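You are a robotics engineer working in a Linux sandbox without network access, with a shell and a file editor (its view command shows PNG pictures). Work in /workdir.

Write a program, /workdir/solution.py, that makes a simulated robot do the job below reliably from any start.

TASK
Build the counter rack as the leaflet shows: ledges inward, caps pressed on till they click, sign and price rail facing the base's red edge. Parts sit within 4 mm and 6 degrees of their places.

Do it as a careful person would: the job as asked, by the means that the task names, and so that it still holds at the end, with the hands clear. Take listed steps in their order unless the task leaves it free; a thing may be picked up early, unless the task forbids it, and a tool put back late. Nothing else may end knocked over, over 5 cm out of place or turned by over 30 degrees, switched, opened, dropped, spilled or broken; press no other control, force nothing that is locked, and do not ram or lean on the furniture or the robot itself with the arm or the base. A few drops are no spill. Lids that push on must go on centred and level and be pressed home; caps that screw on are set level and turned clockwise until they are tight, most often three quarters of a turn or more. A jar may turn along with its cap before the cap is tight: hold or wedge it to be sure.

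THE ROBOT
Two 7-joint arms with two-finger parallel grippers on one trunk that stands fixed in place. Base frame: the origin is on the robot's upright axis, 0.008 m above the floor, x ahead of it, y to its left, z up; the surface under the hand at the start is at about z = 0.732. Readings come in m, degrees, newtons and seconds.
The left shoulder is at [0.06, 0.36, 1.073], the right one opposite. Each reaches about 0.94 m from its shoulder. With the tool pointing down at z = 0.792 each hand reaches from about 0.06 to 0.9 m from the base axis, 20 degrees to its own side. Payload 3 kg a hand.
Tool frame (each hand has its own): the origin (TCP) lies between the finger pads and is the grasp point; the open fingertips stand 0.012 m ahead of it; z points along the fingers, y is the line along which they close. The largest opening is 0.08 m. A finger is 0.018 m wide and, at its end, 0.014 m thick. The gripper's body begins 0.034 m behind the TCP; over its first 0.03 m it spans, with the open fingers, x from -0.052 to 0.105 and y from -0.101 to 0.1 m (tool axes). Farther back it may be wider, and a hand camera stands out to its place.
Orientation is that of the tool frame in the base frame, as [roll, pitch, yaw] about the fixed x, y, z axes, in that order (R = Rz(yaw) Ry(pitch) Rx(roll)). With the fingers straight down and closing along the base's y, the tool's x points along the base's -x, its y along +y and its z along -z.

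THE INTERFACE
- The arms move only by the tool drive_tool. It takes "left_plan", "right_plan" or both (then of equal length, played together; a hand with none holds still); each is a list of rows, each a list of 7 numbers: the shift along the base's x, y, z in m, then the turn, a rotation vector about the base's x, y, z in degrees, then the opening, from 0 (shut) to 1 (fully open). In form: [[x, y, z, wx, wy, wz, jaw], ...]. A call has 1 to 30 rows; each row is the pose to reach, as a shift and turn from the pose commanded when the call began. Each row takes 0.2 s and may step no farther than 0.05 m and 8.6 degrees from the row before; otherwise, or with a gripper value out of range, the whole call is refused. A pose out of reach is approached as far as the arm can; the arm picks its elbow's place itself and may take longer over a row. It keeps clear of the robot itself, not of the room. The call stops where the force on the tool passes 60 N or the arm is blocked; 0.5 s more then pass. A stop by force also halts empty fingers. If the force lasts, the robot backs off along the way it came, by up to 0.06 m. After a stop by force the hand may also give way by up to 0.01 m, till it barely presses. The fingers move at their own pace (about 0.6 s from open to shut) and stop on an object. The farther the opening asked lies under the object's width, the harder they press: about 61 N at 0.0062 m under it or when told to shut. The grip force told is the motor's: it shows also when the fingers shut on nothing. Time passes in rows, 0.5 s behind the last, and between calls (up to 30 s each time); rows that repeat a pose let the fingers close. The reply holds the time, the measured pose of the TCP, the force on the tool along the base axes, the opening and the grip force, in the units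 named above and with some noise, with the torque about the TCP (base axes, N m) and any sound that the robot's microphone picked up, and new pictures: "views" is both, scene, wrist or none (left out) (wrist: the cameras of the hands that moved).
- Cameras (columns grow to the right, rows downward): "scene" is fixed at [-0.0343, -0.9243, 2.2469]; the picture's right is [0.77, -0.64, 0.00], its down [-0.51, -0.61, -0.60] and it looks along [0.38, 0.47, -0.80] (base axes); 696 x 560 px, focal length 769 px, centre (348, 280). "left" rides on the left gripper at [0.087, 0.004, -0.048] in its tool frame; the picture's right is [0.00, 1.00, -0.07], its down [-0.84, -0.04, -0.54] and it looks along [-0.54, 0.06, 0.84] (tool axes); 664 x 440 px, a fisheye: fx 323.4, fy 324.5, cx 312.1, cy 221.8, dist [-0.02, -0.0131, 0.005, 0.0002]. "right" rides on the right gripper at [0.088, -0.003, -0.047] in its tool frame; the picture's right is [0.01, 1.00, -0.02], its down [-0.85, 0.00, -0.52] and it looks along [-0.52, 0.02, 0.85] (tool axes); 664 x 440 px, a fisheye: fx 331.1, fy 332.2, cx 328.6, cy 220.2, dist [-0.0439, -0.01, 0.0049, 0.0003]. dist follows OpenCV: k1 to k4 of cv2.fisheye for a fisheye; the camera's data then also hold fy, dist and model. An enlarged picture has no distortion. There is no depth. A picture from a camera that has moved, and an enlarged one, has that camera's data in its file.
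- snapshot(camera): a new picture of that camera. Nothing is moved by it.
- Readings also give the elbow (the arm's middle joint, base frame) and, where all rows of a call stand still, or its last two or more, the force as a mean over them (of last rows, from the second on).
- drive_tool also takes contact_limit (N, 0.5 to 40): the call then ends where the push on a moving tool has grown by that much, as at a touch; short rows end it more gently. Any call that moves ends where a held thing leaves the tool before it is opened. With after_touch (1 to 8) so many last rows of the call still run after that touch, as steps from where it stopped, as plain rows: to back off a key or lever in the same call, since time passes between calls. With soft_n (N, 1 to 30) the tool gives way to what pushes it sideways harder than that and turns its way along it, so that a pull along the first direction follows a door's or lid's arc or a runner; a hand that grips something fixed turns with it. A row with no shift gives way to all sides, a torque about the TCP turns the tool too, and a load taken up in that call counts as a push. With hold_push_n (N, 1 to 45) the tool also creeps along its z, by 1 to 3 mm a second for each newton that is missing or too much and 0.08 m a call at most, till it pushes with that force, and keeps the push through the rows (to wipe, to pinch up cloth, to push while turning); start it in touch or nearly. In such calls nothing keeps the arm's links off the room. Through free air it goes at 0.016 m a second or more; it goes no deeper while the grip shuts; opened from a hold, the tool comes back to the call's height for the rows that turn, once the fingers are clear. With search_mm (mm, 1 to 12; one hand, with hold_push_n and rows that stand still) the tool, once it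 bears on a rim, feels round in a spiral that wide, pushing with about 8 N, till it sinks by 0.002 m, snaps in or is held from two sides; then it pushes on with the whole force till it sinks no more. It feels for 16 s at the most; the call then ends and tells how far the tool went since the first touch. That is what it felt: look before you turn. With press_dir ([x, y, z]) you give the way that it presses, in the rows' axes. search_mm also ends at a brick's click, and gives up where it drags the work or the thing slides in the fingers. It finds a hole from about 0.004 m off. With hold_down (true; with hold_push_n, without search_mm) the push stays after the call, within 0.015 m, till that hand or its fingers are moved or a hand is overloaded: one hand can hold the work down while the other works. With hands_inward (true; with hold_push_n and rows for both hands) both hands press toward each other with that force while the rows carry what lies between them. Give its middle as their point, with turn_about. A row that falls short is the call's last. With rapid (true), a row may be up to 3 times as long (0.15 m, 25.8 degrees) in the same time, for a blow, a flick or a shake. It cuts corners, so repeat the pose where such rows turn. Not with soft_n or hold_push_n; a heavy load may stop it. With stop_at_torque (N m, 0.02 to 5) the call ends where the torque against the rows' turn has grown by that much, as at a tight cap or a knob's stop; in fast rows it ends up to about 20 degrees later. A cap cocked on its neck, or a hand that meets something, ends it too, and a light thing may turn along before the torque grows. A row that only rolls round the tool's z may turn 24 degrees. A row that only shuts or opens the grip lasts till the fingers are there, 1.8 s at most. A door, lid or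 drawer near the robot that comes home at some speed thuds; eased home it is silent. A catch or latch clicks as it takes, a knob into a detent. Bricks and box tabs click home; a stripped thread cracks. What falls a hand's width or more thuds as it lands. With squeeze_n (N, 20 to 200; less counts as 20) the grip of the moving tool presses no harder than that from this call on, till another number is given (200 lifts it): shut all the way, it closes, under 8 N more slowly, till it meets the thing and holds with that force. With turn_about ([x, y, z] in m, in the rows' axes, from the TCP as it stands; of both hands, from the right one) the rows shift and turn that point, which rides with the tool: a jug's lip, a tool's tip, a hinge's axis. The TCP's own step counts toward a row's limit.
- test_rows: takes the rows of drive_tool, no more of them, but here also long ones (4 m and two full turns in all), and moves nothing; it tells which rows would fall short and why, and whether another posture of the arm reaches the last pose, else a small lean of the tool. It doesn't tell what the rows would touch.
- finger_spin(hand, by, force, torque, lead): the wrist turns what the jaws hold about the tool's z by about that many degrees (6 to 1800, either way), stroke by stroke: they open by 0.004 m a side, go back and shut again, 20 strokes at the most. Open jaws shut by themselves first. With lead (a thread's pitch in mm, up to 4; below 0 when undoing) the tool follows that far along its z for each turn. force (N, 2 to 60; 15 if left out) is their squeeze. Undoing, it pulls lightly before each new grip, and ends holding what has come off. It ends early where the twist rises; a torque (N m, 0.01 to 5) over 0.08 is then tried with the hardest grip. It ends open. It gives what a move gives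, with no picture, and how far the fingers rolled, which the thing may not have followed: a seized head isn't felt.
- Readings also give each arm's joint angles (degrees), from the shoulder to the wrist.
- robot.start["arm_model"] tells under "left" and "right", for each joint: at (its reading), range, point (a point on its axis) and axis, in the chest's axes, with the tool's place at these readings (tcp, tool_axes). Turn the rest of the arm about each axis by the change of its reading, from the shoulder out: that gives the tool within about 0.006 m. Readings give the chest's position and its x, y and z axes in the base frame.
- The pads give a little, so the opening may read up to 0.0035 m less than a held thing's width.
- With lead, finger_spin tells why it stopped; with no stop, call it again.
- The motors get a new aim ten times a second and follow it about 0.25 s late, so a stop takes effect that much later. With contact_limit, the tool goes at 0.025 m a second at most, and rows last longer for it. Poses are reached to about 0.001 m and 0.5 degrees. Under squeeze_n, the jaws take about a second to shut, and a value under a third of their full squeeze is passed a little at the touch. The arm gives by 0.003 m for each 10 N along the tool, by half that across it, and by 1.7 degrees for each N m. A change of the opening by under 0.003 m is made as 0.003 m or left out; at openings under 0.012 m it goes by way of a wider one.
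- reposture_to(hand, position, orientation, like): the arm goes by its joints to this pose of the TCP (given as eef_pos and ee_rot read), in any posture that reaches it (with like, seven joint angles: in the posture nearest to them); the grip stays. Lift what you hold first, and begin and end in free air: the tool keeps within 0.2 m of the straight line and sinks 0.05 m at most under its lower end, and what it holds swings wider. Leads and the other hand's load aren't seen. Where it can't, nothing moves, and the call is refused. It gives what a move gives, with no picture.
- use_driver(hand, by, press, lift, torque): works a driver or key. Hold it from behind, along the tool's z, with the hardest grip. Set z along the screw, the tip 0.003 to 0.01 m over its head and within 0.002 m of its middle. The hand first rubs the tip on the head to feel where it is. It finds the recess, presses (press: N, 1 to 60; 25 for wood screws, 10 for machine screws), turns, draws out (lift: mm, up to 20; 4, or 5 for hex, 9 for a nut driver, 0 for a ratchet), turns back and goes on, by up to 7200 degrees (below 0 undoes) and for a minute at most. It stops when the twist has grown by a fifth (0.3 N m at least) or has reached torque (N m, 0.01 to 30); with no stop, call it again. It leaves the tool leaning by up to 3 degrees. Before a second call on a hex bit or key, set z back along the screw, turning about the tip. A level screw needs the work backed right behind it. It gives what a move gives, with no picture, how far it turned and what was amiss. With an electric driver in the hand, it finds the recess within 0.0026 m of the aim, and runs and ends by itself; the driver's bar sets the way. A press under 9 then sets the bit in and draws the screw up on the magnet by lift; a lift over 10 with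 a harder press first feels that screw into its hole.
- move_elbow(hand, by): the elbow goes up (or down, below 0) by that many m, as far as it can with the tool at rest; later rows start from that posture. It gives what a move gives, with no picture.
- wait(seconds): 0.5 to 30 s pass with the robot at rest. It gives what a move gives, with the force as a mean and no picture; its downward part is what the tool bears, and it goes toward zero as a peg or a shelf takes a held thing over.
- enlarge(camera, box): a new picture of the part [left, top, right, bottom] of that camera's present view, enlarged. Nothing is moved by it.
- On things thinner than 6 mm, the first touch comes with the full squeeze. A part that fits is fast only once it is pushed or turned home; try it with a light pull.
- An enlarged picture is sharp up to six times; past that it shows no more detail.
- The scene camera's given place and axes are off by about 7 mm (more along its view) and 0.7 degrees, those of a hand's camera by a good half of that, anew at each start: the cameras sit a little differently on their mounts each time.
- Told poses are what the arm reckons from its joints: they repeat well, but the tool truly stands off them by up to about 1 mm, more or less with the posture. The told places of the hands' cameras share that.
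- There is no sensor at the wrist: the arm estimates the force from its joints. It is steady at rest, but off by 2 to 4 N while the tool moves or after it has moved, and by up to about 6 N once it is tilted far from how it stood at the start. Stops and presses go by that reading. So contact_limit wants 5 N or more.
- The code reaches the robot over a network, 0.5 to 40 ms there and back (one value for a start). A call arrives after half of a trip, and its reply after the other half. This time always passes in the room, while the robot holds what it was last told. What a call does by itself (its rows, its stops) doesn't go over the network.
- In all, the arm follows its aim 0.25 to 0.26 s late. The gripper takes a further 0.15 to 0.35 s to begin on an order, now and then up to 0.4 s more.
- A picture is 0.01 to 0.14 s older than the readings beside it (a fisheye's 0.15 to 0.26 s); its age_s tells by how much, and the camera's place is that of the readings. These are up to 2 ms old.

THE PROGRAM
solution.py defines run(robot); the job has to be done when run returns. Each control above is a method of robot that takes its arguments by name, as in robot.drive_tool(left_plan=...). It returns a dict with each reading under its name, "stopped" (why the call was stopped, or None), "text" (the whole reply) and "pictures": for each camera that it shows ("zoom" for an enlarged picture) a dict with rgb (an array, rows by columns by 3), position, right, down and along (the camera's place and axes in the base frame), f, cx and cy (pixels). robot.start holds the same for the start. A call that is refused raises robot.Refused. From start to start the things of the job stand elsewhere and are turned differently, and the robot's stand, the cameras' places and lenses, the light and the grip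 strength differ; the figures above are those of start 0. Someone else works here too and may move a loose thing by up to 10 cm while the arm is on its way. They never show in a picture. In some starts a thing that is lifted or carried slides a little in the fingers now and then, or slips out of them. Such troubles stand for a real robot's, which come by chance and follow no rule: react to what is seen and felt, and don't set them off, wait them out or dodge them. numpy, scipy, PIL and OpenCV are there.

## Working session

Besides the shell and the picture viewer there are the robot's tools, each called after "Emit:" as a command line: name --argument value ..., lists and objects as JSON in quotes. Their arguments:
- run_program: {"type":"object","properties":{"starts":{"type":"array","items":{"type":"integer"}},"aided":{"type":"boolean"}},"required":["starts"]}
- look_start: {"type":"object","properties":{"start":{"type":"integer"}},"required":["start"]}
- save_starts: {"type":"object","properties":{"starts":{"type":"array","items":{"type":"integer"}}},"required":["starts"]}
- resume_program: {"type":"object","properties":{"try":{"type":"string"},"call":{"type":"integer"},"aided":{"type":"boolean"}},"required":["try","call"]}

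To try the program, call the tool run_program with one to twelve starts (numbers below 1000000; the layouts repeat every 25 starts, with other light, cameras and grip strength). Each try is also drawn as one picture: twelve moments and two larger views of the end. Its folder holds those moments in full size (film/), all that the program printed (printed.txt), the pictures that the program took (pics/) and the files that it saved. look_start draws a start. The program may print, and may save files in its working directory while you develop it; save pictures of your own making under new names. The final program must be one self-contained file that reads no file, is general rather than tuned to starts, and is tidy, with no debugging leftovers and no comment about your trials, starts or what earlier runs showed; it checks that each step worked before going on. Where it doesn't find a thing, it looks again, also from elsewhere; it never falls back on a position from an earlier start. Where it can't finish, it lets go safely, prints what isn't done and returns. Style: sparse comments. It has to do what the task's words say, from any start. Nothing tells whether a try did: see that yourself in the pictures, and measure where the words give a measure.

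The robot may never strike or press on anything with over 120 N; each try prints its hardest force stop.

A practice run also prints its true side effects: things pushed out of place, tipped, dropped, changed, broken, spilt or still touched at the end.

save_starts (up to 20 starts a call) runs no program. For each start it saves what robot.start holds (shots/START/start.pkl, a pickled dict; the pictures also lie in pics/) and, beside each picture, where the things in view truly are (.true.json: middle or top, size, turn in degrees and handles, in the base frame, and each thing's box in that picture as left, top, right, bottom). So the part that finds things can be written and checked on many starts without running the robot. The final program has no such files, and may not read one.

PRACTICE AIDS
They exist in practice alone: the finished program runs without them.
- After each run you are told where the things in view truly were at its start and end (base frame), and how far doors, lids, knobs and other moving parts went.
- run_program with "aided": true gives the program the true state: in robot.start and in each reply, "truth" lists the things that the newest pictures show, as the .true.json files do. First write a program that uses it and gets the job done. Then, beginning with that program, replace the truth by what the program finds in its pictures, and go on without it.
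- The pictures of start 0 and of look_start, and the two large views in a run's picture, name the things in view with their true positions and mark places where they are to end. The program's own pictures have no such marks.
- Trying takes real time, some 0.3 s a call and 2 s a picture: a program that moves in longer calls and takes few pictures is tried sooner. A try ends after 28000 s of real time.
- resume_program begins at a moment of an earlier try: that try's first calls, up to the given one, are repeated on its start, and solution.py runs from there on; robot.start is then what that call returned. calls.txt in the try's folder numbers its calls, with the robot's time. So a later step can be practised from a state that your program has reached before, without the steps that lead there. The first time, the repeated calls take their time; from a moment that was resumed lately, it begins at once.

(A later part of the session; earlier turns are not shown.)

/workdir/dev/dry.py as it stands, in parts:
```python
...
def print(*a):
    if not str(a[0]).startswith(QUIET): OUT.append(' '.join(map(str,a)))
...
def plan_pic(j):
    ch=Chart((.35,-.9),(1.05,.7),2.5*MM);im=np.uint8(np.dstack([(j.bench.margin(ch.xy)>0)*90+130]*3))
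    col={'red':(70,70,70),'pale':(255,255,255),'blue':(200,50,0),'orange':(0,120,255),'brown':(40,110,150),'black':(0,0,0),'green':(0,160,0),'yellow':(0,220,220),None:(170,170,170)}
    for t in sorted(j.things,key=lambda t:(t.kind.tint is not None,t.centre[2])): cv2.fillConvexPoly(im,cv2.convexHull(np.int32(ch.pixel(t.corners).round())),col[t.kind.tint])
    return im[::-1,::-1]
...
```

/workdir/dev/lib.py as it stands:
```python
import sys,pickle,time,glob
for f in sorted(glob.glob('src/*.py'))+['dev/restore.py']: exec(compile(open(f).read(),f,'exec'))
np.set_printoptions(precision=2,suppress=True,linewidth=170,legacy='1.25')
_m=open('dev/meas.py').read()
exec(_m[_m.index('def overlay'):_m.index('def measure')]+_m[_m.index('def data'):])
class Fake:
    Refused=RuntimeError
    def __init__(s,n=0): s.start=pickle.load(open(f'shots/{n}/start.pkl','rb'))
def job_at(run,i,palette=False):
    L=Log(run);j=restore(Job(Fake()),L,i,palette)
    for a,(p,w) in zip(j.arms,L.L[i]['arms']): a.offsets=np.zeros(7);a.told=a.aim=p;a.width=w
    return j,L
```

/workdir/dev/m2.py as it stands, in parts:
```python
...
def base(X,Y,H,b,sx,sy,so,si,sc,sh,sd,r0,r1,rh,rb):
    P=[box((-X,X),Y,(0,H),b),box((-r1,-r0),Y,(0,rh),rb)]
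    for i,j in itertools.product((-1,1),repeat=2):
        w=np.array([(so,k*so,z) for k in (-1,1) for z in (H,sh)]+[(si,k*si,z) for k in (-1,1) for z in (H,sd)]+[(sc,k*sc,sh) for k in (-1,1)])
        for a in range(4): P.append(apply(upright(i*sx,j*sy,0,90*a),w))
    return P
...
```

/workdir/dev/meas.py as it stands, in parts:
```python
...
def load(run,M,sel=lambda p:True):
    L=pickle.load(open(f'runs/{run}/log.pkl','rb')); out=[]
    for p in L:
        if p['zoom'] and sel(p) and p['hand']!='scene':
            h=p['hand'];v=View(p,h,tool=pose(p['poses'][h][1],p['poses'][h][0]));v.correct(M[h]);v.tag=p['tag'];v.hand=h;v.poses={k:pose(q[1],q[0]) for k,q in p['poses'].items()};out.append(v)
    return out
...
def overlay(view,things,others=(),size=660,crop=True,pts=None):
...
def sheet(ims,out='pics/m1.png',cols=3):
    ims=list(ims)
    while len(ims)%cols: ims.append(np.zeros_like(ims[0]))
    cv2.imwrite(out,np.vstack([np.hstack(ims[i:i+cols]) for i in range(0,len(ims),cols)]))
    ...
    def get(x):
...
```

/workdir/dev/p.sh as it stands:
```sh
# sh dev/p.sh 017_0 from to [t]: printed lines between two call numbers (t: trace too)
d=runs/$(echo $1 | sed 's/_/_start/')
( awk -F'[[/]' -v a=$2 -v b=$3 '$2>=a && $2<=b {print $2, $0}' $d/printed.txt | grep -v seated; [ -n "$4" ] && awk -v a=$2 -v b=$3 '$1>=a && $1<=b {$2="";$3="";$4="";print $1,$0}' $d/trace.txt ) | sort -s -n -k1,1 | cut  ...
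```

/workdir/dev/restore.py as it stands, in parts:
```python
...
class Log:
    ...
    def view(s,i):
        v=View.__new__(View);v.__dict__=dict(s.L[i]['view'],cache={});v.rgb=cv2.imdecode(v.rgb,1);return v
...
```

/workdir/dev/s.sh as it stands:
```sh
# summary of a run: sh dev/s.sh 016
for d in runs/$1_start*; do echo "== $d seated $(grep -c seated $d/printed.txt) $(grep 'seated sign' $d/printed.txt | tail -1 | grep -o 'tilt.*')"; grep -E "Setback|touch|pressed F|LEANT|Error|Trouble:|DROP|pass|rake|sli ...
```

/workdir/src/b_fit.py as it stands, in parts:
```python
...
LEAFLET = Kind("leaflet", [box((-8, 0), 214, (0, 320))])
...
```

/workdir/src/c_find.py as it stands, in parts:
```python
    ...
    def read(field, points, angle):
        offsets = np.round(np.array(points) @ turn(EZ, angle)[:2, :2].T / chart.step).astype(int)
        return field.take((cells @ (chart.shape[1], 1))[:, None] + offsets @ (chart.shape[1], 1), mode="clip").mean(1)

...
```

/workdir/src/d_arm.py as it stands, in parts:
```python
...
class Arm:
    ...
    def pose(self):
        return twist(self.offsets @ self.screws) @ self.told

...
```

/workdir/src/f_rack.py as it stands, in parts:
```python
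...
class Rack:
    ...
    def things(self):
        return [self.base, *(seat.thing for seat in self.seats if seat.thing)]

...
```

Emit:
run_program --starts '[75,77,78,80,81,83,84]' --aided true

```text
start 75: the program ran to its end; ended at 1744 s after 1150 calls; force stops 0; side effects: none; picture: runs/034_start75/film.png
truly, at the start (base frame, m): shelf board middle [0.717, 0.345, 0.75], turned -8.0 degrees; yellow header sign middle [0.902, 0.229, 0.784], turned -94.0 degrees; green price rail middle [0.852, 0.232, 0.764], turned -94.0 degrees; shelf board middle [0.695, 0.176, 0.75], turned -7.0 degrees; counter rack base middle [0.756, -0.057, 0.753], turned -96.0 degrees; long beam middle [0.618, -0.079, 0.744], turned -103.0 degrees; long beam middle [0.547, -0.064, 0.744], turned -100.0 degrees; short beam middle [0.756, -0.252, 0.744], turned -1.0 degrees; short beam middle [0.753, -0.307, 0.744], turned -9.0 degrees; short beam middle [0.741, -0.345, 0.744], turned -2.0 degrees; long beam middle [0.58, -0.377, 0.744], turned -114.0 degrees; long beam middle [0.532, -0.3, 0.744], turned -100.0 degrees; short beam middle [0.734, -0.407, 0.744], turned -35.0 degrees; rack post middle [0.755, -0.493, 0.831], turned 83.0 degrees; rack post middle [0.701, -0.486, 0.831], turned -7.0 degrees; rack post middle [0.757, -0.554, 0.831], turned -7.0 degrees
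truly, at the end (base frame, m): shelf board middle [0.67, -0.041, 0.813], turned -96.0 degrees; yellow header sign middle [0.738, -0.047, 0.928], turned -96.0 degrees; green price rail middle [0.602, -0.033, 0.908], turned -96.0 degrees; shelf board middle [0.669, -0.04, 0.903], turned 84.0 degrees; counter rack base middle [0.67, -0.04, 0.753], turned -96.0 degrees; long beam middle [0.734, -0.047, 0.804], turned 84.0 degrees; long beam middle [0.606, -0.033, 0.895], turned -96.0 degrees; short beam middle [0.66, -0.149, 0.895], turned -6.0 degrees; short beam middle [0.681, 0.069, 0.895], turned 174.0 degrees; short beam middle [0.659, -0.149, 0.804], turned -6.0 degrees; long beam middle [0.734, -0.047, 0.895], turned 84.0 degrees; long beam middle [0.606, -0.033, 0.804], turned -96.0 degrees; short beam middle [0.681, 0.058, 0.798], turned 174.0 degrees; rack post middle [0.724, -0.156, 0.831], turned 84.0 degrees; rack post middle [0.594, -0.144, 0.831], turned -6.0 degrees; rack post middle [0.616, 0.076, 0.831], turned -96.0 degrees
                                                                                                                                                                                                                                                                                                                                                                                                                                                                                                                                                                                                                                                                                                                                                                                                                                                                                                                                                                                                                                                                                                                                                                                                                                                                                                                                                                                             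                                                                                                                                                                                                                                                                                                                                                                                                                                                                                                                                                                                                                                                                                                                                                                                                                                                                                                                                                                                                                                                                                                                                                                            
real 1654 cpu 202 mem 407

start 77: the program ran to its end; ended at 1811 s after 1213 calls; force stops 0; side effects: none; picture: runs/034_start77/film.png
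truly, at the start (base frame, m): shelf board middle [0.624, 0.457, 0.753], turned -9.0 degrees; yellow header sign middle [0.881, 0.363, 0.785], turned 57.0 degrees; green price rail middle [0.841, 0.389, 0.766], turned 57.0 degrees; shelf board middle [0.655, 0.269, 0.753], turned 5.0 degrees; counter rack base middle [0.752, 0.039, 0.756], turned -76.0 degrees; long beam middle [0.626, 0.004, 0.748], turned -78.0 degrees; long beam middle [0.556, 0.076, 0.748], turned -93.0 degrees; short beam middle [0.81, -0.122, 0.748], turned -2.0 degrees; short beam middle [0.787, -0.166, 0.748], turned 7.0 degrees; short beam middle [0.827, -0.221, 0.748], turned 7.0 degrees; long beam middle [0.619, -0.276, 0.748], turned -95.0 degrees; long beam middle [0.579, -0.251, 0.748], turned -91.0 degrees; short beam middle [0.801, -0.275, 0.748], turned 15.0 degrees; rack post middle [0.882, -0.322, 0.831], turned 89.0 degrees; rack post middle [0.83, -0.32, 0.831], turned -1.0 degrees; rack post middle [0.891, -0.38, 0.831], turned -4.0 degrees
truly, at the end (base frame, m): shelf board middle [0.649, -0.006, 0.9], turned -76.0 degrees; yellow header sign middle [0.712, 0.01, 0.924], turned -75.0 degrees; green price rail middle [0.586, -0.022, 0.905], turned -75.0 degrees; shelf board middle [0.65, -0.005, 0.813], turned -76.0 degrees; counter rack base middle [0.649, -0.005, 0.756], turned -76.0 degrees; long beam middle [0.709, 0.01, 0.805], turned 104.0 degrees; long beam middle [0.59, -0.02, 0.892], turned -76.0 degrees; short beam middle [0.623, 0.096, 0.805], turned -165.0 degrees; short beam middle [0.675, -0.107, 0.805], turned 14.0 degrees; short beam middle [0.676, -0.107, 0.892], turned 14.0 degrees; long beam middle [0.59, -0.021, 0.805], turned -76.0 degrees; long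 beam middle [0.709, 0.009, 0.892], turned 105.0 degrees; short beam middle [0.623, 0.096, 0.892], turned -165.0 degrees; rack post middle [0.683, 0.113, 0.831], turned -165.0 degrees; rack post middle [0.736, -0.092, 0.831], turned 104.0 degrees; rack post middle [0.562, 0.081, 0.831], turned -76.0 degrees
                                                                                                                                                                                                                                                                                                                                                                                                                                                                                                                                                                                                                                                                                                                                                                                                                                                                                                                                                                                                                                                                                                                                                                                                                                                                                                                                                                                                                                                                                                                                                                                                                                                                                                                                                                                                                                                                                                                                                                                                                                                                                                                                                                           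                                                                                                                                                                                                                                                                                                                                                                                              
real 1556 cpu 174 mem 467

start 78: the program ran to its end; ended at 1488 s after 1038 calls; force stops 0; side effects: none; picture: runs/034_start78/film.png
truly, at the start (base frame, m): shelf board middle [0.66, 0.443, 0.754], turned 2.0 degrees; yellow header sign middle [0.875, 0.351, 0.787], turned -89.0 degrees; green price rail middle [0.826, 0.351, 0.767], turned -89.0 degrees; shelf board middle [0.672, 0.264, 0.754], turned 1.0 degrees; counter rack base middle [0.776, 0.047, 0.758], turned -90.0 degrees; long beam middle [0.582, 0.039, 0.749], turned -88.0 degrees; long beam middle [0.629, 0.053, 0.749], turned -91.0 degrees; short beam middle [0.817, -0.123, 0.749], turned -11.0 degrees; short beam middle [0.789, -0.193, 0.749], turned -4.0 degrees; short beam middle [0.817, -0.242, 0.749], turned -15.0 degrees; long beam middle [0.608, -0.228, 0.749], turned -91.0 degrees; long beam middle [0.564, -0.192, 0.749], turned -88.0 degrees; short beam middle [0.769, -0.297, 0.749], turned -4.0 degrees; rack post middle [0.846, -0.368, 0.834], turned 74.0 degrees; rack post middle [0.795, -0.353, 0.834], turned -16.0 degrees; rack post middle [0.839, -0.427, 0.834], turned -16.0 degrees
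truly, at the end (base frame, m): shelf board middle [0.634, 0.025, 0.816], turned 90.0 degrees; yellow header sign middle [0.701, 0.025, 0.929], turned -90.0 degrees; green price rail middle [0.567, 0.026, 0.909], turned -90.0 degrees; shelf board middle [0.635, 0.025, 0.904], turned 90.0 degrees; counter rack base middle [0.634, 0.025, 0.758], turned -90.0 degrees; long beam middle [0.698, 0.026, 0.896], turned 90.0 degrees; long beam middle [0.572, 0.026, 0.896], turned -90.0 degrees; short beam middle [0.635, -0.082, 0.808], turned 0.0 degrees; short beam middle [0.635, -0.082, 0.896], turned 0.0 degrees; short beam middle [0.635, 0.132, 0.896], turned 180.0 degrees; long beam middle [0.572, 0.026, 0.807], turned -90.0 degrees; long beam middle [0.698, 0.024, 0.807], turned 90.0 degrees; short beam middle [0.636, 0.133, 0.808], turned 180.0 degrees; rack post middle [0.699, 0.133, 0.834], turned 180.0 degrees; rack post middle [0.571, -0.083, 0.834], turned 0.0 degrees; rack post middle [0.698, -0.083, 0.834], turned 90.0 degrees
                                                                                                                                                                                                                                                                                                                                                                                                                                                                                                                                                                                                                                                                                                                                                                                                                                                                                                                                                                                                                                                                                                                                                                                                                                                                                                                                                                                                     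                                                                                                                                                                                                                                                                                                                                                                                                                                                                                                                                                                                                                                                                                                                                                                                                                                                                                                                                                                                                                                                                                                                                                                    
real 1385 cpu 148 mem 415

start 80: the program ran to its end; ended at 1977 s after 1283 calls; force stops 0; side effects: none; picture: runs/034_start80/film.png
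truly, at the start (base frame, m): shelf board middle [0.639, 0.488, 0.766], turned -7.0 degrees; yellow header sign middle [0.85, 0.403, 0.8], turned 97.0 degrees; green price rail middle [0.799, 0.396, 0.78], turned 97.0 degrees; shelf board middle [0.659, 0.297, 0.766], turned 5.0 degrees; counter rack base middle [0.805, 0.086, 0.77], turned -83.0 degrees; long beam middle [0.62, 0.013, 0.76], turned -98.0 degrees; long beam middle [0.56, 0.014, 0.76], turned -87.0 degrees; short beam middle [0.842, -0.097, 0.76], turned -1.0 degrees; short beam middle [0.832, -0.149, 0.76], turned 9.0 degrees; short beam middle [0.851, -0.19, 0.76], turned 17.0 degrees; long beam middle [0.673, -0.216, 0.76], turned -84.0 degrees; long beam middle [0.596, -0.219, 0.76], turned -93.0 degrees; short beam middle [0.862, -0.243, 0.76], turned 11.0 degrees; rack post middle [0.845, -0.334, 0.848], turned 114.0 degrees; rack post middle [0.795, -0.356, 0.848], turned 24.0 degrees; rack post middle [0.88, -0.385, 0.848], turned 24.0 degrees
truly, at the end (base frame, m): shelf board middle [0.64, 0.051, 0.83], turned 97.0 degrees; yellow header sign middle [0.708, 0.058, 0.947], turned -83.0 degrees; green price rail middle [0.57, 0.042, 0.926], turned -83.0 degrees; shelf board middle [0.64, 0.05, 0.921], turned 97.0 degrees; counter rack base middle [0.639, 0.05, 0.77], turned -83.0 degrees; long beam middle [0.705, 0.057, 0.821], turned 97.0 degrees; long beam middle [0.704, 0.058, 0.913], turned 97.0 degrees; short beam middle [0.628, 0.16, 0.821], turned -173.0 degrees; short beam middle [0.652, -0.06, 0.821], turned 7.0 degrees; short beam middle [0.628, 0.16, 0.913], turned -173.0 degrees; long beam middle [0.575, 0.042, 0.821], turned -83.0 degrees; long beam middle [0.575, 0.042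, 0.913], turned -83.0 degrees; short beam middle [0.652, -0.06, 0.913], turned 7.0 degrees; rack post middle [0.693, 0.169, 0.848], turned -173.0 degrees; rack post middle [0.561, 0.153, 0.848], turned -83.0 degrees; rack post middle [0.718, -0.053, 0.848], turned 97.0 degrees
                                                                                                                                                                                                                                                                                                                                                                                                                                                                                                                                                                                                                                                                                                                                                                                                                                                                                                                                                                                                                                                                                                                                                                                                                                                                                                                                                                                                                                                                                                                                                                                                                                                                                                                                                                                                                                                                                                                                                                                                                                                                                                                                                                                                         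                                                                                                                                                                                                                                                                                                                                                                
real 1743 cpu 219 mem 416

start 81: the program ran to its end; ended at 1934 s after 1280 calls; force stops 0; side effects: none; picture: runs/034_start81/film.png
truly, at the start (base frame, m): shelf board middle [0.648, 0.441, 0.759], turned 9.0 degrees; yellow header sign middle [0.856, 0.336, 0.792], turned 94.0 degrees; green price rail middle [0.807, 0.333, 0.772], turned -86.0 degrees; shelf board middle [0.665, 0.275, 0.759], turned 2.0 degrees; counter rack base middle [0.749, 0.031, 0.762], turned -82.0 degrees; long beam middle [0.617, 0.008, 0.753], turned -87.0 degrees; long beam middle [0.565, 0.085, 0.753], turned -93.0 degrees; short beam middle [0.877, -0.132, 0.753], turned -6.0 degrees; short beam middle [0.82, -0.183, 0.753], turned 13.0 degrees; short beam middle [0.856, -0.22, 0.753], turned 3.0 degrees; long beam middle [0.655, -0.221, 0.753], turned -87.0 degrees; long beam middle [0.59, -0.285, 0.753], turned -101.0 degrees; short beam middle [0.821, -0.277, 0.753], turned 6.0 degrees; rack post middle [0.832, -0.344, 0.839], turned 86.0 degrees; rack post middle [0.779, -0.339, 0.839], turned -4.0 degrees; rack post middle [0.837, -0.403, 0.839], turned 0.0 degrees
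truly, at the end (base frame, m): shelf board middle [0.645, 0.0, 0.909], turned 98.0 degrees; yellow header sign middle [0.711, 0.01, 0.934], turned -82.0 degrees; green price rail middle [0.578, -0.009, 0.914], turned -82.0 degrees; shelf board middle [0.645, 0.0, 0.82], turned 98.0 degrees; counter rack base middle [0.645, 0.0, 0.762], turned -82.0 degrees; long beam middle [0.583, -0.01, 0.812], turned -82.0 degrees; long beam middle [0.708, 0.008, 0.812], turned 98.0 degrees; short beam middle [0.661, -0.106, 0.812], turned 8.0 degrees; short beam middle [0.63, 0.107, 0.812], turned -172.0 degrees; short beam middle [0.661, -0.106, 0.901], turned 8.0 degrees; long beam middle [0.708, 0.009, 0.901], turned 98.0 degrees; long beam middle [0.583, -0.009, 0.901], turned -82.0 degrees; short beam middle [0.63, 0.107, 0.901], turned -172.0 degrees; rack post middle [0.694, 0.117, 0.839], turned -172.0 degrees; rack post middle [0.597, -0.116, 0.839], turned 8.0 degrees; rack post middle [0.567, 0.098, 0.839], turned -82.0 degrees
                                                                                                                                                                                                                                                                                                                                                                                                                                                                                                                                                                                                                                                                                                                                                                                                                                                                                                                                                                                                                                                                                                                                                                                                                                                                                                                                                                                                          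                                                                                                                                                                                                                                                                                                                                                                                                                                                                                                                                                                                                                                                                                                                                                                                                                                                                                                                                                                                                                                                                                                                                                               
real 1682 cpu 199 mem 455

start 83: the program ran to its end; ended at 2143 s after 1373 calls; force stops 0; side effects: none; picture: runs/034_start83/film.png
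truly, at the start (base frame, m): shelf board middle [0.687, 0.369, 0.754], turned 15.0 degrees; yellow header sign middle [0.909, 0.225, 0.786], turned 91.0 degrees; green price rail middle [0.862, 0.224, 0.767], turned 91.0 degrees; shelf board middle [0.659, 0.194, 0.754], turned 0.0 degrees; counter rack base middle [0.782, -0.029, 0.758], turned -94.0 degrees; long beam middle [0.648, -0.057, 0.749], turned -94.0 degrees; long beam middle [0.568, -0.065, 0.749], turned -88.0 degrees; short beam middle [0.747, -0.185, 0.749], turned 0.0 degrees; short beam middle [0.773, -0.245, 0.749], turned 2.0 degrees; short beam middle [0.76, -0.324, 0.749], turned -12.0 degrees; long beam middle [0.623, -0.331, 0.749], turned -100.0 degrees; long beam middle [0.569, -0.344, 0.749], turned -98.0 degrees; short beam middle [0.888, -0.309, 0.749], turned 1.0 degrees; rack post middle [0.815, -0.445, 0.831], turned 71.0 degrees; rack post middle [0.767, -0.428, 0.831], turned -19.0 degrees; rack post middle [0.805, -0.501, 0.831], turned -15.0 degrees
truly, at the end (base frame, m): shelf board middle [0.66, -0.032, 0.898], turned -94.0 degrees; yellow header sign middle [0.724, -0.036, 0.922], turned -94.0 degrees; green price rail middle [0.596, -0.027, 0.903], turned -95.0 degrees; shelf board middle [0.66, -0.032, 0.813], turned 86.0 degrees; counter rack base middle [0.66, -0.031, 0.758], turned -94.0 degrees; long beam middle [0.721, -0.036, 0.89], turned 86.0 degrees; long beam middle [0.6, -0.027, 0.805], turned -94.0 degrees; short beam middle [0.669, 0.07, 0.89], turned 176.0 degrees; short beam middle [0.653, -0.134, 0.806], turned -4.0 degrees; short beam middle [0.668, 0.071, 0.806], turned 176.0 degrees; long beam middle [0.6, -0.028, 0.89], turned -94.0 degrees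; long beam middle [0.721, -0.036, 0.805], turned 86.0 degrees; short beam middle [0.653, -0.134, 0.89], turned -4.0 degrees; rack post middle [0.608, 0.076, 0.831], turned -94.0 degrees; rack post middle [0.592, -0.13, 0.831], turned -4.0 degrees; rack post middle [0.714, -0.139, 0.831], turned 86.0 degrees
                                                                                                                                                                                                                                                                                                                                                                                                                                                                                                                                                                                                                                                                                                                                                                                                                                                                                                                                                                                                                                                                                                                                                                                                                                                                                                                                                                                                                                                                                                                                                                                                                                                                                                                                                                                                                                                                                                                                                                                                                                                                                                                                                                          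                                                                                                                                                                                                                                                                                                                                                                                               
real 1879 cpu 253 mem 424

start 84: the program ran to its end; ended at 255 s after 158 calls; force stops 0; side effects: none; picture: runs/034_start84/film.png
truly, at the start (base frame, m): shelf board middle [0.677, 0.39, 0.757], turned 4.0 degrees; yellow header sign middle [0.914, 0.326, 0.791], turned -89.0 degrees; green price rail middle [0.863, 0.326, 0.771], turned 91.0 degrees; shelf board middle [0.693, 0.226, 0.757], turned -3.0 degrees; counter rack base middle [0.753, -0.01, 0.761], turned -90.0 degrees; long beam middle [0.614, -0.018, 0.752], turned -99.0 degrees; long beam middle [0.571, -0.031, 0.752], turned -95.0 degrees; short beam middle [0.806, -0.183, 0.752], turned -4.0 degrees; short beam middle [0.799, -0.232, 0.752], turned -5.0 degrees; short beam middle [0.818, -0.283, 0.752], turned 0.0 degrees; long beam middle [0.658, -0.333, 0.752], turned -87.0 degrees; long beam middle [0.603, -0.248, 0.752], turned -107.0 degrees; short beam middle [0.824, -0.326, 0.752], turned -8.0 degrees; rack post middle [0.819, -0.387, 0.84], turned 127.0 degrees; rack post middle [0.775, -0.42, 0.84], turned 37.0 degrees; rack post middle [0.864, -0.429, 0.84], turned 37.0 degrees
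truly, at the end (base frame, m): shelf board middle [0.677, 0.39, 0.757], turned 4.0 degrees; yellow header sign middle [0.914, 0.326, 0.791], turned -89.0 degrees; green price rail middle [0.863, 0.326, 0.771], turned 91.0 degrees; shelf board middle [0.693, 0.226, 0.757], turned -3.0 degrees; counter rack base middle [0.753, -0.01, 0.761], turned -90.0 degrees; long beam middle [0.614, -0.018, 0.752], turned -99.0 degrees; long beam middle [0.571, -0.031, 0.752], turned -95.0 degrees; short beam middle [0.806, -0.183, 0.752], turned -4.0 degrees; short beam middle [0.799, -0.232, 0.752], turned -5.0 degrees; short beam middle [0.818, -0.283, 0.752], turned 0.0 degrees; long beam middle [0.658, -0.333, 0.752], turned -87.0 degrees; long beam middle [0.603, -0.248, 0.752], turned -107.0 degrees; short beam middle [0.824, -0.326, 0.752], turned -8.0 degrees; rack post middle [0.819, -0.387, 0.84], turned 127.0 degrees; rack post middle [0.775, -0.42, 0.84], turned 37.0 degrees; rack post middle [0.864, -0.429, 0.84], turned 37.0 degrees
                                                                                                                                                                                                                                                                                                                                                                                                                                                                                                                                                                                                                                                                                                                                                                                                                                                                                                                                                                                                                                                                                                                                                                                                                                                                                                                                                                                                  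                                                                                                                                                                                                                                                                                                                                                                                                                                                                                                                                                                                                                                                                                                                                                                                                                                                                                                                                                                                                                                                                                                                                                                         
real 296 cpu 62 mem 422
```

```bash
cd /workdir; sh dev/s.sh 034 20 | uniq -f1; head -40 runs/034_start84/printed.txt | cut -c1-150
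```

```text
== runs/034_start75 seated 56 tilt 3.9
[243/47] DROP post 3 [ 0.7  -0.03  0.9 ]
[245/47] Setback: a post slipped out of the fingers
[836/173] DROP cap 0 [ 0.59 -0.15  0.9 ]
[838/173]    pressed False [-2.4  2.2 14.4] 7.219124271403365
[897/182] rake price rail [-36.37   2.4   -0.  ] [0.86 0.23 0.78] [ 0.34 -0.02 -0.94] [ 0.
[981/197] DROP price rail 3 [0.68 0.13 0.95]
[983/197] Setback: a price rail slipped out of the fingers
[1045/210] pass [0.64 0.24 1.06] [ 0.04 -0.81 -0.58] [ 0.33  0.54 -0.77] [56.11 -3.31 30.0
[1150/230] The rack is built.
== runs/034_start77 seated 51 tilt 3.9
[413/77]    touch 1 0 [-1.6  1.2  0.8] [-3.28  8.74  0.06]
[423/79]    touch 1 1.5 [-0.7 -0.1  0.6] [-2.36  8.28  0.49]
[568/113] DROP board 6 [0.65 0.27 0.95]
[570/113] Setback: a board slipped out of the fingers
[637/127]    slid 0.52 0.86 [0.38 0.29]
[970/199] DROP sign 4 [0.82 0.11 0.92]
[972/199] Setback: a sign slipped out of the fingers
[1067/218] DROP price rail 2 [0.82 0.33 0.84]
[1069/218] Setback: a price rail slipped out of the fingers
[1213/244] The rack is built.
== runs/034_start78 seated 47 tilt 3.8
[611/128] Setback: a long beam is not where it was
[1038/210] The rack is built.
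== runs/034_start80 seated 76 tilt 3.9
[298/55]    slid 0.79 0.9 [0.19 0.06]
[331/62]    slid 0.75 0.88 [0.18 0.09]
[422/85] Setback: a long beam stands otherwise than it seemed
[453/90] DROP long beam 7 [ 0.71 -0.06  0.98]
[455/90] Setback: a long beam slipped out of the fingers
[522/103] pass [ 0.64 -0.24  0.95] [ 0.18  0.75 -0.64] [ 0.15 -0.66 -0.74] [-25.6    0.   
[642/123] DROP board 0 [0.64 0.49 0.82]
[644/123] Setback: a board slipped out of the fingers
[834/167] Setback: a long beam stands otherwise than it seemed
[944/186] DROP cap 2 [ 0.72 -0.33  0.9 ]
[946/186] Setback: a cap slipped out of the fingers
[1145/223]    slid 0.75 0.86 [-0.    0.37]
[1193/228]    slid 0.6 0.81 [0.22 0.21]
[1283/247] The rack is built.
== runs/034_start81 seated 44 tilt 3.5
[211/39]    slid 0.66 0.85 [0.2]
[307/52] Setback: a post slipped out of the fingers
[370/65] DROP post 9 [0.66 0.12 0.9 ]
[372/65] Setback: a post slipped out of the fingers
[538/99] Setback: a short beam stands otherwise than it seemed
[674/127] DROP long beam 0 [ 0.63 -0.29  0.82]
[676/127] Setback: a long beam slipped out of the fingers
[1128/221]    slid 0.76 0.87 [-0.    0.18]
[1280/248] The rack is built.
== runs/034_start83 seated 106 tilt 3.8
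[446/97] DROP board 6 [0.66 0.07 0.95]
[448/97] Setback: a board slipped out of the fingers
[605/127] DROP short beam 2 [ 0.77 -0.25  0.92]
[607/127] Setback: a short beam slipped out of the fingers
[664/140]    slid 0.65 0.89 [0.25]
[664/140] pass [ 0.64 -0.24  1.07] [-0.12  0.85 -0.51] [-0.01 -0.78 -0.63] [39.77  0.   27
[720/149] DROP long beam 4 [ 0.64 -0.19  0.95]
[722/149] Setback: a long beam slipped out of the fingers
[775/162] pass [ 0.64 -0.24  1.07] [-0.46  0.63 -0.62] [-0.03 -0.72 -0.7 ] [-22.54   0.   
[868/178] DROP board 0 [0.68 0.35 0.95]
[870/178] Setback: a board slipped out of the fingers
[964/197] Setback: a cap slipped out of the fingers
[1016/209] DROP cap 6 [ 0.66 -0.29  0.78]
[1018/209] Setback: a cap slipped out of the fingers
[1202/248] rake price rail [-33.21  -0.56   0.  ] [0.88 0.22 0.79] [ 0.34  0.01 -0.94] [-0
[1275/262] rake price rail [-12.42  -0.09   0.  ] [0.86 0.22 0.79] [ 0.34  0.   -0.94] [0.
[1373/279] The rack is built.
== runs/034_start84 seated 0 
[77/22] Setback: the base can't be brought within reach
[158/46] Not done: post 1, post 2, post 3, post 4, lower right beam, lower left beam, lowe
[71/20]    located base 0.79 [ 0.66 -0.  ] 0.55
[71/20]    located board 0.35 [0.69 0.23] 0.77
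[71/20]    located board 0.33 [0.68 0.39] 0.78
[71/20]    located post 0.75 [ 0.77 -0.43] 0.81
[71/20]    located post 0.73 [ 0.86 -0.44] 0.83
[71/20]    located post 0.67 [ 0.81 -0.48] 0.88
[71/20]    located post 0.58 [ 0.82 -0.39] 0.83
[71/20]    located long beam 0.83 [ 0.57 -0.03] 0.96
[71/20]    located long beam 0.81 [ 0.65 -0.33] 0.98
[71/20]    located long beam 0.79 [ 0.61 -0.02] 0.94
[71/20]    located long beam 0.77 [ 0.6  -0.25] 0.99
[71/20]    located short beam 0.73 [ 0.8  -0.19] 0.89
[71/20]    located short beam 0.73 [ 0.8  -0.24] 0.96
[71/20]    located short beam 0.67 [ 0.82 -0.29] 0.92
[71/20]    located short beam 0.57 [ 0.82 -0.33] 0.93
[71/20]    located board 0.35 [0.69 0.23] 0.83
[71/20]    located board 0.33 [0.68 0.39] 0.79
[71/20]    located cap 0.83 [ 0.7  -0.31] 0.99
[71/20]    located cap 0.79 [ 0.71 -0.25] 0.98
[71/20]    located cap 0.78 [ 0.69 -0.21] 0.99
[71/20]    located cap 0.78 [ 0.72 -0.36] 0.99
[71/20]    located price rail 0.82 [0.87 0.33] 0.98
[71/20]    located sign 0.84 [0.91 0.33] 0.86
[77/22]    confirm post 0.91 [0.3  0.18] 0.14
[77/22]    confirm post 0.89 [0.37 0.15] 0.58
[77/22]    confirm post 0.94 [0.26 0.27] 0.35
[77/22]    confirm post 0.88 [0.25 0.34] 0.23
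[77/22]    confirm post 0.91 [-0. -0.] 0.01
[77/22]    confirm post 0.88 [0. 0.] 0.01
[77/22]    confirm post 0.94 [-0. -0.] 0.0
[77/22]    confirm post 0.88 [0. 0.] 0.0
[77/22] Setback: the base can't be brought within reach
[85/24]    rack 0.86 [-0.37  0.  ] 0.02
[85/24] Setback: the base can't be brought within reach
[91/26]    rack 0.8 [ 0.36 -0.07] 0.07
[91/26] Setback: the base can't be brought within reach
[97/28]    rack 0.85 [-0.16  0.12] 0.09
[97/28] Setback: the base can't be brought within reach
[104/30]    rack 0.84 [-0.25  0.05] 0.03
[104/30] Setback: the base can't be brought within reach
```

```bash
cd /workdir && grep -n "lower left" runs/034_start75/printed.txt | cut -c1-150
```

```text
128:[365/73] mount lower left beam right
137:[393/81]    seated lower left beam 0.88 [-0.25 -0.47  0.57] [-0.93 -1.24 -0.08] True tilt 1.6
```

```bash
cd /workdir && export OMP_NUM_THREADS=1 && cat > dev/tr.py <<'E'
# python3 dev/tr.py 034_75 name x y z : history of the truth near a place
import sys,pickle,numpy as np
r,s=sys.argv[1].split('_');p=np.array(sys.argv[3:6],float);last=None
for c,tr in pickle.load(open(f'runs/{r}_start{s}/log.pkl','rb'))['truth']:
    for t in tr:
        if sys.argv[2] in t['name'] and np.linalg.norm(t['centre']-p)<.03:
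            k=(t['centre'],t['yaw'],t.get('tilt'))
            if last is None or np.abs(np.subtract(k[0],last[0])).max()>.0015 or k[2]!=last[2]: print(c,*k);last=k
E
python3 dev/tr.py 034_75 short .681 .065 .8 | head -30; sh dev/p.sh 034_75 360 394 t; python3 - <<'E'
exec(open('dev/lib.py').read())
j,L=job_at('034_84',21);print(j.bench.sides,j.bench.level,j.rack.base.pose[:2,3])
exec('def plan_pic'+open('dev/dry.py').read().split('def plan_pic')[1].split('if __name')[0])
cv2.imwrite('pics/m1.png',plan_pic(j))
E
sed -n '/^def find_bench/,/^def find_leaflet/p' src/c_find.py
```

```text
382 [0.682, 0.069, 0.829] 174.0 0
387 [0.682, 0.069, 0.829] 174.0 1
388 [0.682, 0.069, 0.816] 174.0 1
389 [0.682, 0.069, 0.805] 174.0 0
555 [0.682, 0.069, 0.804] 174.0 3
892 [0.681, 0.069, 0.808] 174.0 5
893 [0.681, 0.069, 0.804] 174.0 3
1043 [0.681, 0.069, 0.805] 174.0 4
1046 [0.681, 0.058, 0.799] 174.0 97
360    right [0.6984, -0.3894, 0.7986] [-1.4, -0.9, -0.2] 0.0262
[361/73]    confirm short beam 0.97 [-0.06  0.44] 0.04
362    right [0.6989, -0.3888, 0.7823] [0.5, -2.4, -0.2] 0.0182
363    right [0.6988, -0.3887, 0.7582] [0.4, -0.5, -0.8] 0.0182
[364/73]    width 4.5 5.0
364    right [0.6988, -0.3887, 0.7582] [0.6, -0.6, -0.9] 0.0045
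[365/73] mount lower left beam right
365    right [0.6985, -0.3889, 0.7937] [-1.4, 0.7, -0.7] 0.0045
366    right [0.6486, -0.3863, 0.9634] [-0.9, 1.5, -0.7] 0.0045
367    right [0.6869, -0.1404, 0.9658] [-1.7, 0.1, 0.0] 0.0045
368    right [0.7252, 0.1051, 0.9687] [-1.7, 0.5, -0.1] 0.0045
369    right [0.7252, 0.1051, 0.9687] [-1.7, 0.5, 0.2] 0.0045
[371/75]    track 0.83 0.77 [0.18 0.24] 0.09 0.1
[371/75]    grip 0.87 [0.96 0.75] [-0.01  0.1   0.27] [-0.13  0.78 -0.14]
372    right [0.7247, 0.1056, 0.9687] [-1.3, 1.0, 0.0] 0.0045
373    right [0.7251, 0.1062, 0.8498] [-2.5, 0.6, -1.3] 0.0045
[374/75]    leg 0 [-0.27 -0.35  0.49] [-0.24 -0.06  0.08] [-1.7  1.2 -1.6]
374    right [0.7251, 0.1059, 0.842] [-1.7, 1.2, -1.6] 0.0045
375    right [0.7251, 0.1059, 0.8421] [-1.8, 1.2, -1.5] 0.0045
[377/77]    track 0.91 0.77 [0.04 0.2 ] 0.03 0.15
[377/77]    grip 0.85 [0.93 0.73] [-1.02 -0.13  0.12] [ 0.16 -0.26  0.26]
378    right [0.7252, 0.1058, 0.8419] [-1.9, 0.3, -2.0] 0.0045
379    right [0.7256, 0.1054, 0.8418] [-1.8, 0.2, -1.4] 0.0045
380    right [0.7257, 0.1056, 0.8421] [-2.0, 0.0, -1.3] 0.0045
[381/77]    leg 1 [ 0.09 -0.17  0.93] [ 0.15 -0.01 -0.09] [-2.3  2.2 -1.7]
381    right [0.7221, 0.071, 0.843] [-2.3, 2.2, -1.7] 0.0045
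382    right [0.722, 0.0711, 0.8429] [-2.3, 2.3, -1.7] 0.0045
[384/79]    track 0.89 0.74 [ 0.08 -0.4 ] 0.02 0.1
385    right [0.722, 0.0711, 0.8429] [-2.4, 2.5, -1.7] 0.0045
386    right [0.7229, 0.0704, 0.8417] [-3.0, 1.6, -1.8] 0.0045
387    right [0.7218, 0.0703, 0.842] [-2.5, -0.1, -2.2] 0.0045
[388/79]    leg 2 [ 0.28 -0.14  0.63] [-0.12 -0.31 -0.04] [-2.   0.4  0.4]
388    right [0.722, 0.0705, 0.8294] [-2.0, 0.4, 0.4] 0.0045
389    right [0.722, 0.0704, 0.8294] [-1.9, 0.6, 0.8] 0.0134
390    right [0.7247, 0.1052, 0.9687] [-2.3, -0.7, -1.2] 0.0134
391    right [0.7245, 0.1053, 0.969] [-2.3, -0.5, -1.5] 0.0134
[393/81]    costs [[1.8], [1.8], [1.8]]
[393/81] take short beam right [ 0.74 -0.35  0.74] 0 [-40.12   0.    25.38] [-0.42  0.   -0.91]
394    right [0.6839, 0.0766, 0.9681] [-1.4, 0.0, -1.2] 0.0134
[[-1.   -0.   -0.53]
 [ 0.   -1.    0.69]
 [-0.    1.    0.66]] 0.7395834749832234 [ 0.75 -0.01]
def find_bench(views, level, things):
    """The bench top with its near, left and right sides."""
    chart = Chart((0.36, -0.9), (0.85, 0.9), 3 * MM)
    edges = edge_field(chart, views, level)
    used = np.concatenate([thing.corners[:, :2] for thing in things])

    def side(yaw):
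        normal = turn(EZ, yaw)[:2, 0]
        start = (used @ normal).max() + 3 * MM
        bins = np.clip((chart.xy @ normal - start) / chart.step + 1, 0, 130).astype(int)
        strength = ndimage.mean((edges * np.exp(-2j * np.radians(yaw))).real, bins, np.arange(1, bins.max() - 1))
        strength[np.bincount(bins.ravel())[1:-2] < 120] = 0
        return strength.max(), [*normal, start + chart.step * np.argmax(strength > 0.5 * strength.max())]

    yaw = max(np.arange(168, 192, 0.4), key=lambda yaw: side(yaw)[0])
    return Bench(level, [side(yaw + k)[1] for k in (0, 90, -90)])
```

View /workdir/pics/m1.png

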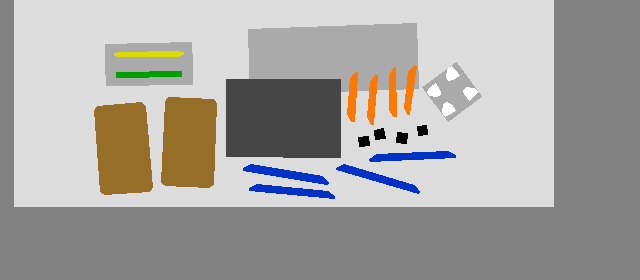

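```bash
cd /workdir && export OMP_NUM_THREADS=1 && sed -n '/^def find_leaflet/,/^def [a-z_]*(/p' src/*.py | head -50; sh dev/p.sh 034_75 886 895 t;  sh dev/p.sh 034_75 1000 1048 | grep -v confirm; sh dev/p.sh 034_75 1040 1048 t; python3 - <<'E'
exec(open('dev/lib.py').read())
L=Log('034_75');M=Log('034_84')
ims=[cv2.resize(L.view(i).rgb[...,::-1],(440,440)) for i in (203,208,209)]
lf=[t for t in M.things(21) if t.kind is LEAFLET]
ims+=[overlay(M.view(i),lf,size=440,crop=False) for i in (4,5,15)]
sheet(ims)
E
```

```text
def find_leaflet(views, base):
    """The leaflet's board behind the base: the leaning plane on which the views agree about its print."""
    greys = [np.log(np.float32(view.rgb).mean(2) + 12) for view in views]
    prints = [cv2.GaussianBlur(grey, (0, 0), 3) - cv2.GaussianBlur(grey, (0, 0), 12) for grey in greys]

    def lay_out(foot, images):
        chart = Chart((0.01, -0.56), (0.2, 0.56), 4 * MM, foot @ turn(EY, -90))
        shades, valid = map(np.array, zip(*(chart.draw(view, 0, image) for view, image in zip(views, images))))
        return shades * valid, valid, chart.xy[0, :, 1]

    def agreement(foot):
        shades = lay_out(foot, prints)[0]
        return (shades.sum(0) ** 2).sum() - (shades ** 2).sum()

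    foot = max((upright(base.corners[:, 0].max() + x, 0, base.pose[2, 3], yaw) @ turn(EY, 30)
                for x in np.arange(-0.03, 0.24, 5 * MM) for yaw in range(-18, 19, 2)), key=agreement)
    shades, valid, y = lay_out(foot, greys)
    brightness = np.percentile(shades.sum(0) / np.maximum(valid.sum(0), 1), 90, axis=0)
    rise = ndimage.gaussian_filter1d(brightness, 1.5, order=1) * ndimage.binary_erosion(brightness > 0, iterations=8)
    widths = y - y[:, None]
    i, j = np.unravel_index(np.argmax((rise[:, None] - rise) * (np.abs(widths - 0.42) < 0.08)), widths.shape)
    return Thing(LEAFLET, foot @ shift(y=(y[i] + y[j]) / 2), widths[i, j] / 0.42)


def find_bench(views, level, things):
886    right [0.7523, 0.0642, 0.9285] [-3.3, 1.7, 16.9] 0.023
887    right [0.7527, 0.0644, 0.9283] [-4.0, 1.7, 20.8] 0.023
888    right [0.7529, 0.0641, 0.9281] [-3.8, 1.8, 23.1] 0.023
889    right [0.7535, 0.064, 0.9277] [-4.0, 2.2, 26.8] 0.023
890    right [0.7535, 0.0641, 0.9274] [-3.8, 1.6, 29.6] 0.023
[891/180]   HEARD ['heard: snap']
[891/180]    pressed True [-4.5  0.2 26.7] 8.170247252670016
891    right [0.7527, 0.0641, 0.9203] [-4.5, 0.2, 26.7] 0.0237 heard: snap
892    right [0.7516, 0.0639, 0.9275] [-0.6, 1.1, -4.2] 0.0237
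893    right [0.7514, 0.0637, 0.9287] [-0.2, 1.3, -0.4] 0.0317
894    right [0.7504, 0.0631, 0.9731] [-2.6, 1.1, -1.9] 0.0317
895    right [0.7504, 0.0632, 0.9731] [-2.4, 1.3, -1.5] 0.0317
[1010/204]    hunt price rail 0.90 0.51 [0.67 0.16 0.74] 89 low -1.1
[1031/208]    rack 0.81 [-0.05  0.26] 0.01
[1031/208]    costs [[99]]
[1031/208] take price rail left [0.67 0.16 0.74] 89 [-40.39   8.58  13.24] [ 0.26 -0.97 -0.02]
[1042/209]    width 25.3 26.3
[1045/210]    grip 0.85 [0.85] [-0.09 -0.04  0.48] [-0.27  0.09 -0.15]
[1045/210] pass [0.64 0.24 1.06] [ 0.04 -0.81 -0.58] [ 0.33  0.54 -0.77] [56.11 -3.31 30.04]
1040    left [0.6662, 0.1971, 0.7746] [-0.4, -1.1, 0.8] 0.04
1041    left [0.6668, 0.1969, 0.7498] [1.1, -1.4, 0.6] 0.04
[1042/209]    width 25.3 26.3
1042    left [0.6668, 0.197, 0.7497] [1.1, -1.3, 1.0] 0.0253
1043    left [0.6663, 0.1968, 0.7849] [0.6, -0.6, -4.0] 0.0253
1044    left [0.6663, 0.1968, 0.7845] [1.1, -1.5, -3.2] 0.0253
[1045/210]    grip 0.85 [0.85] [-0.09 -0.04  0.48] [-0.27  0.09 -0.15]
[1045/210] pass [0.64 0.24 1.06] [ 0.04 -0.81 -0.58] [ 0.33  0.54 -0.77] [56.11 -3.31 30.04]
1046    left [0.6081, 0.23, 0.9279] [0.9, -1.0, -2.6] 0.025
1047    left [0.5504, 0.2633, 1.0718] [1.1, -2.5, -1.2] 0.025
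1048    left [0.5995, 0.253, 1.0717] [-0.1, -2.2, -0.3] 0.025
```

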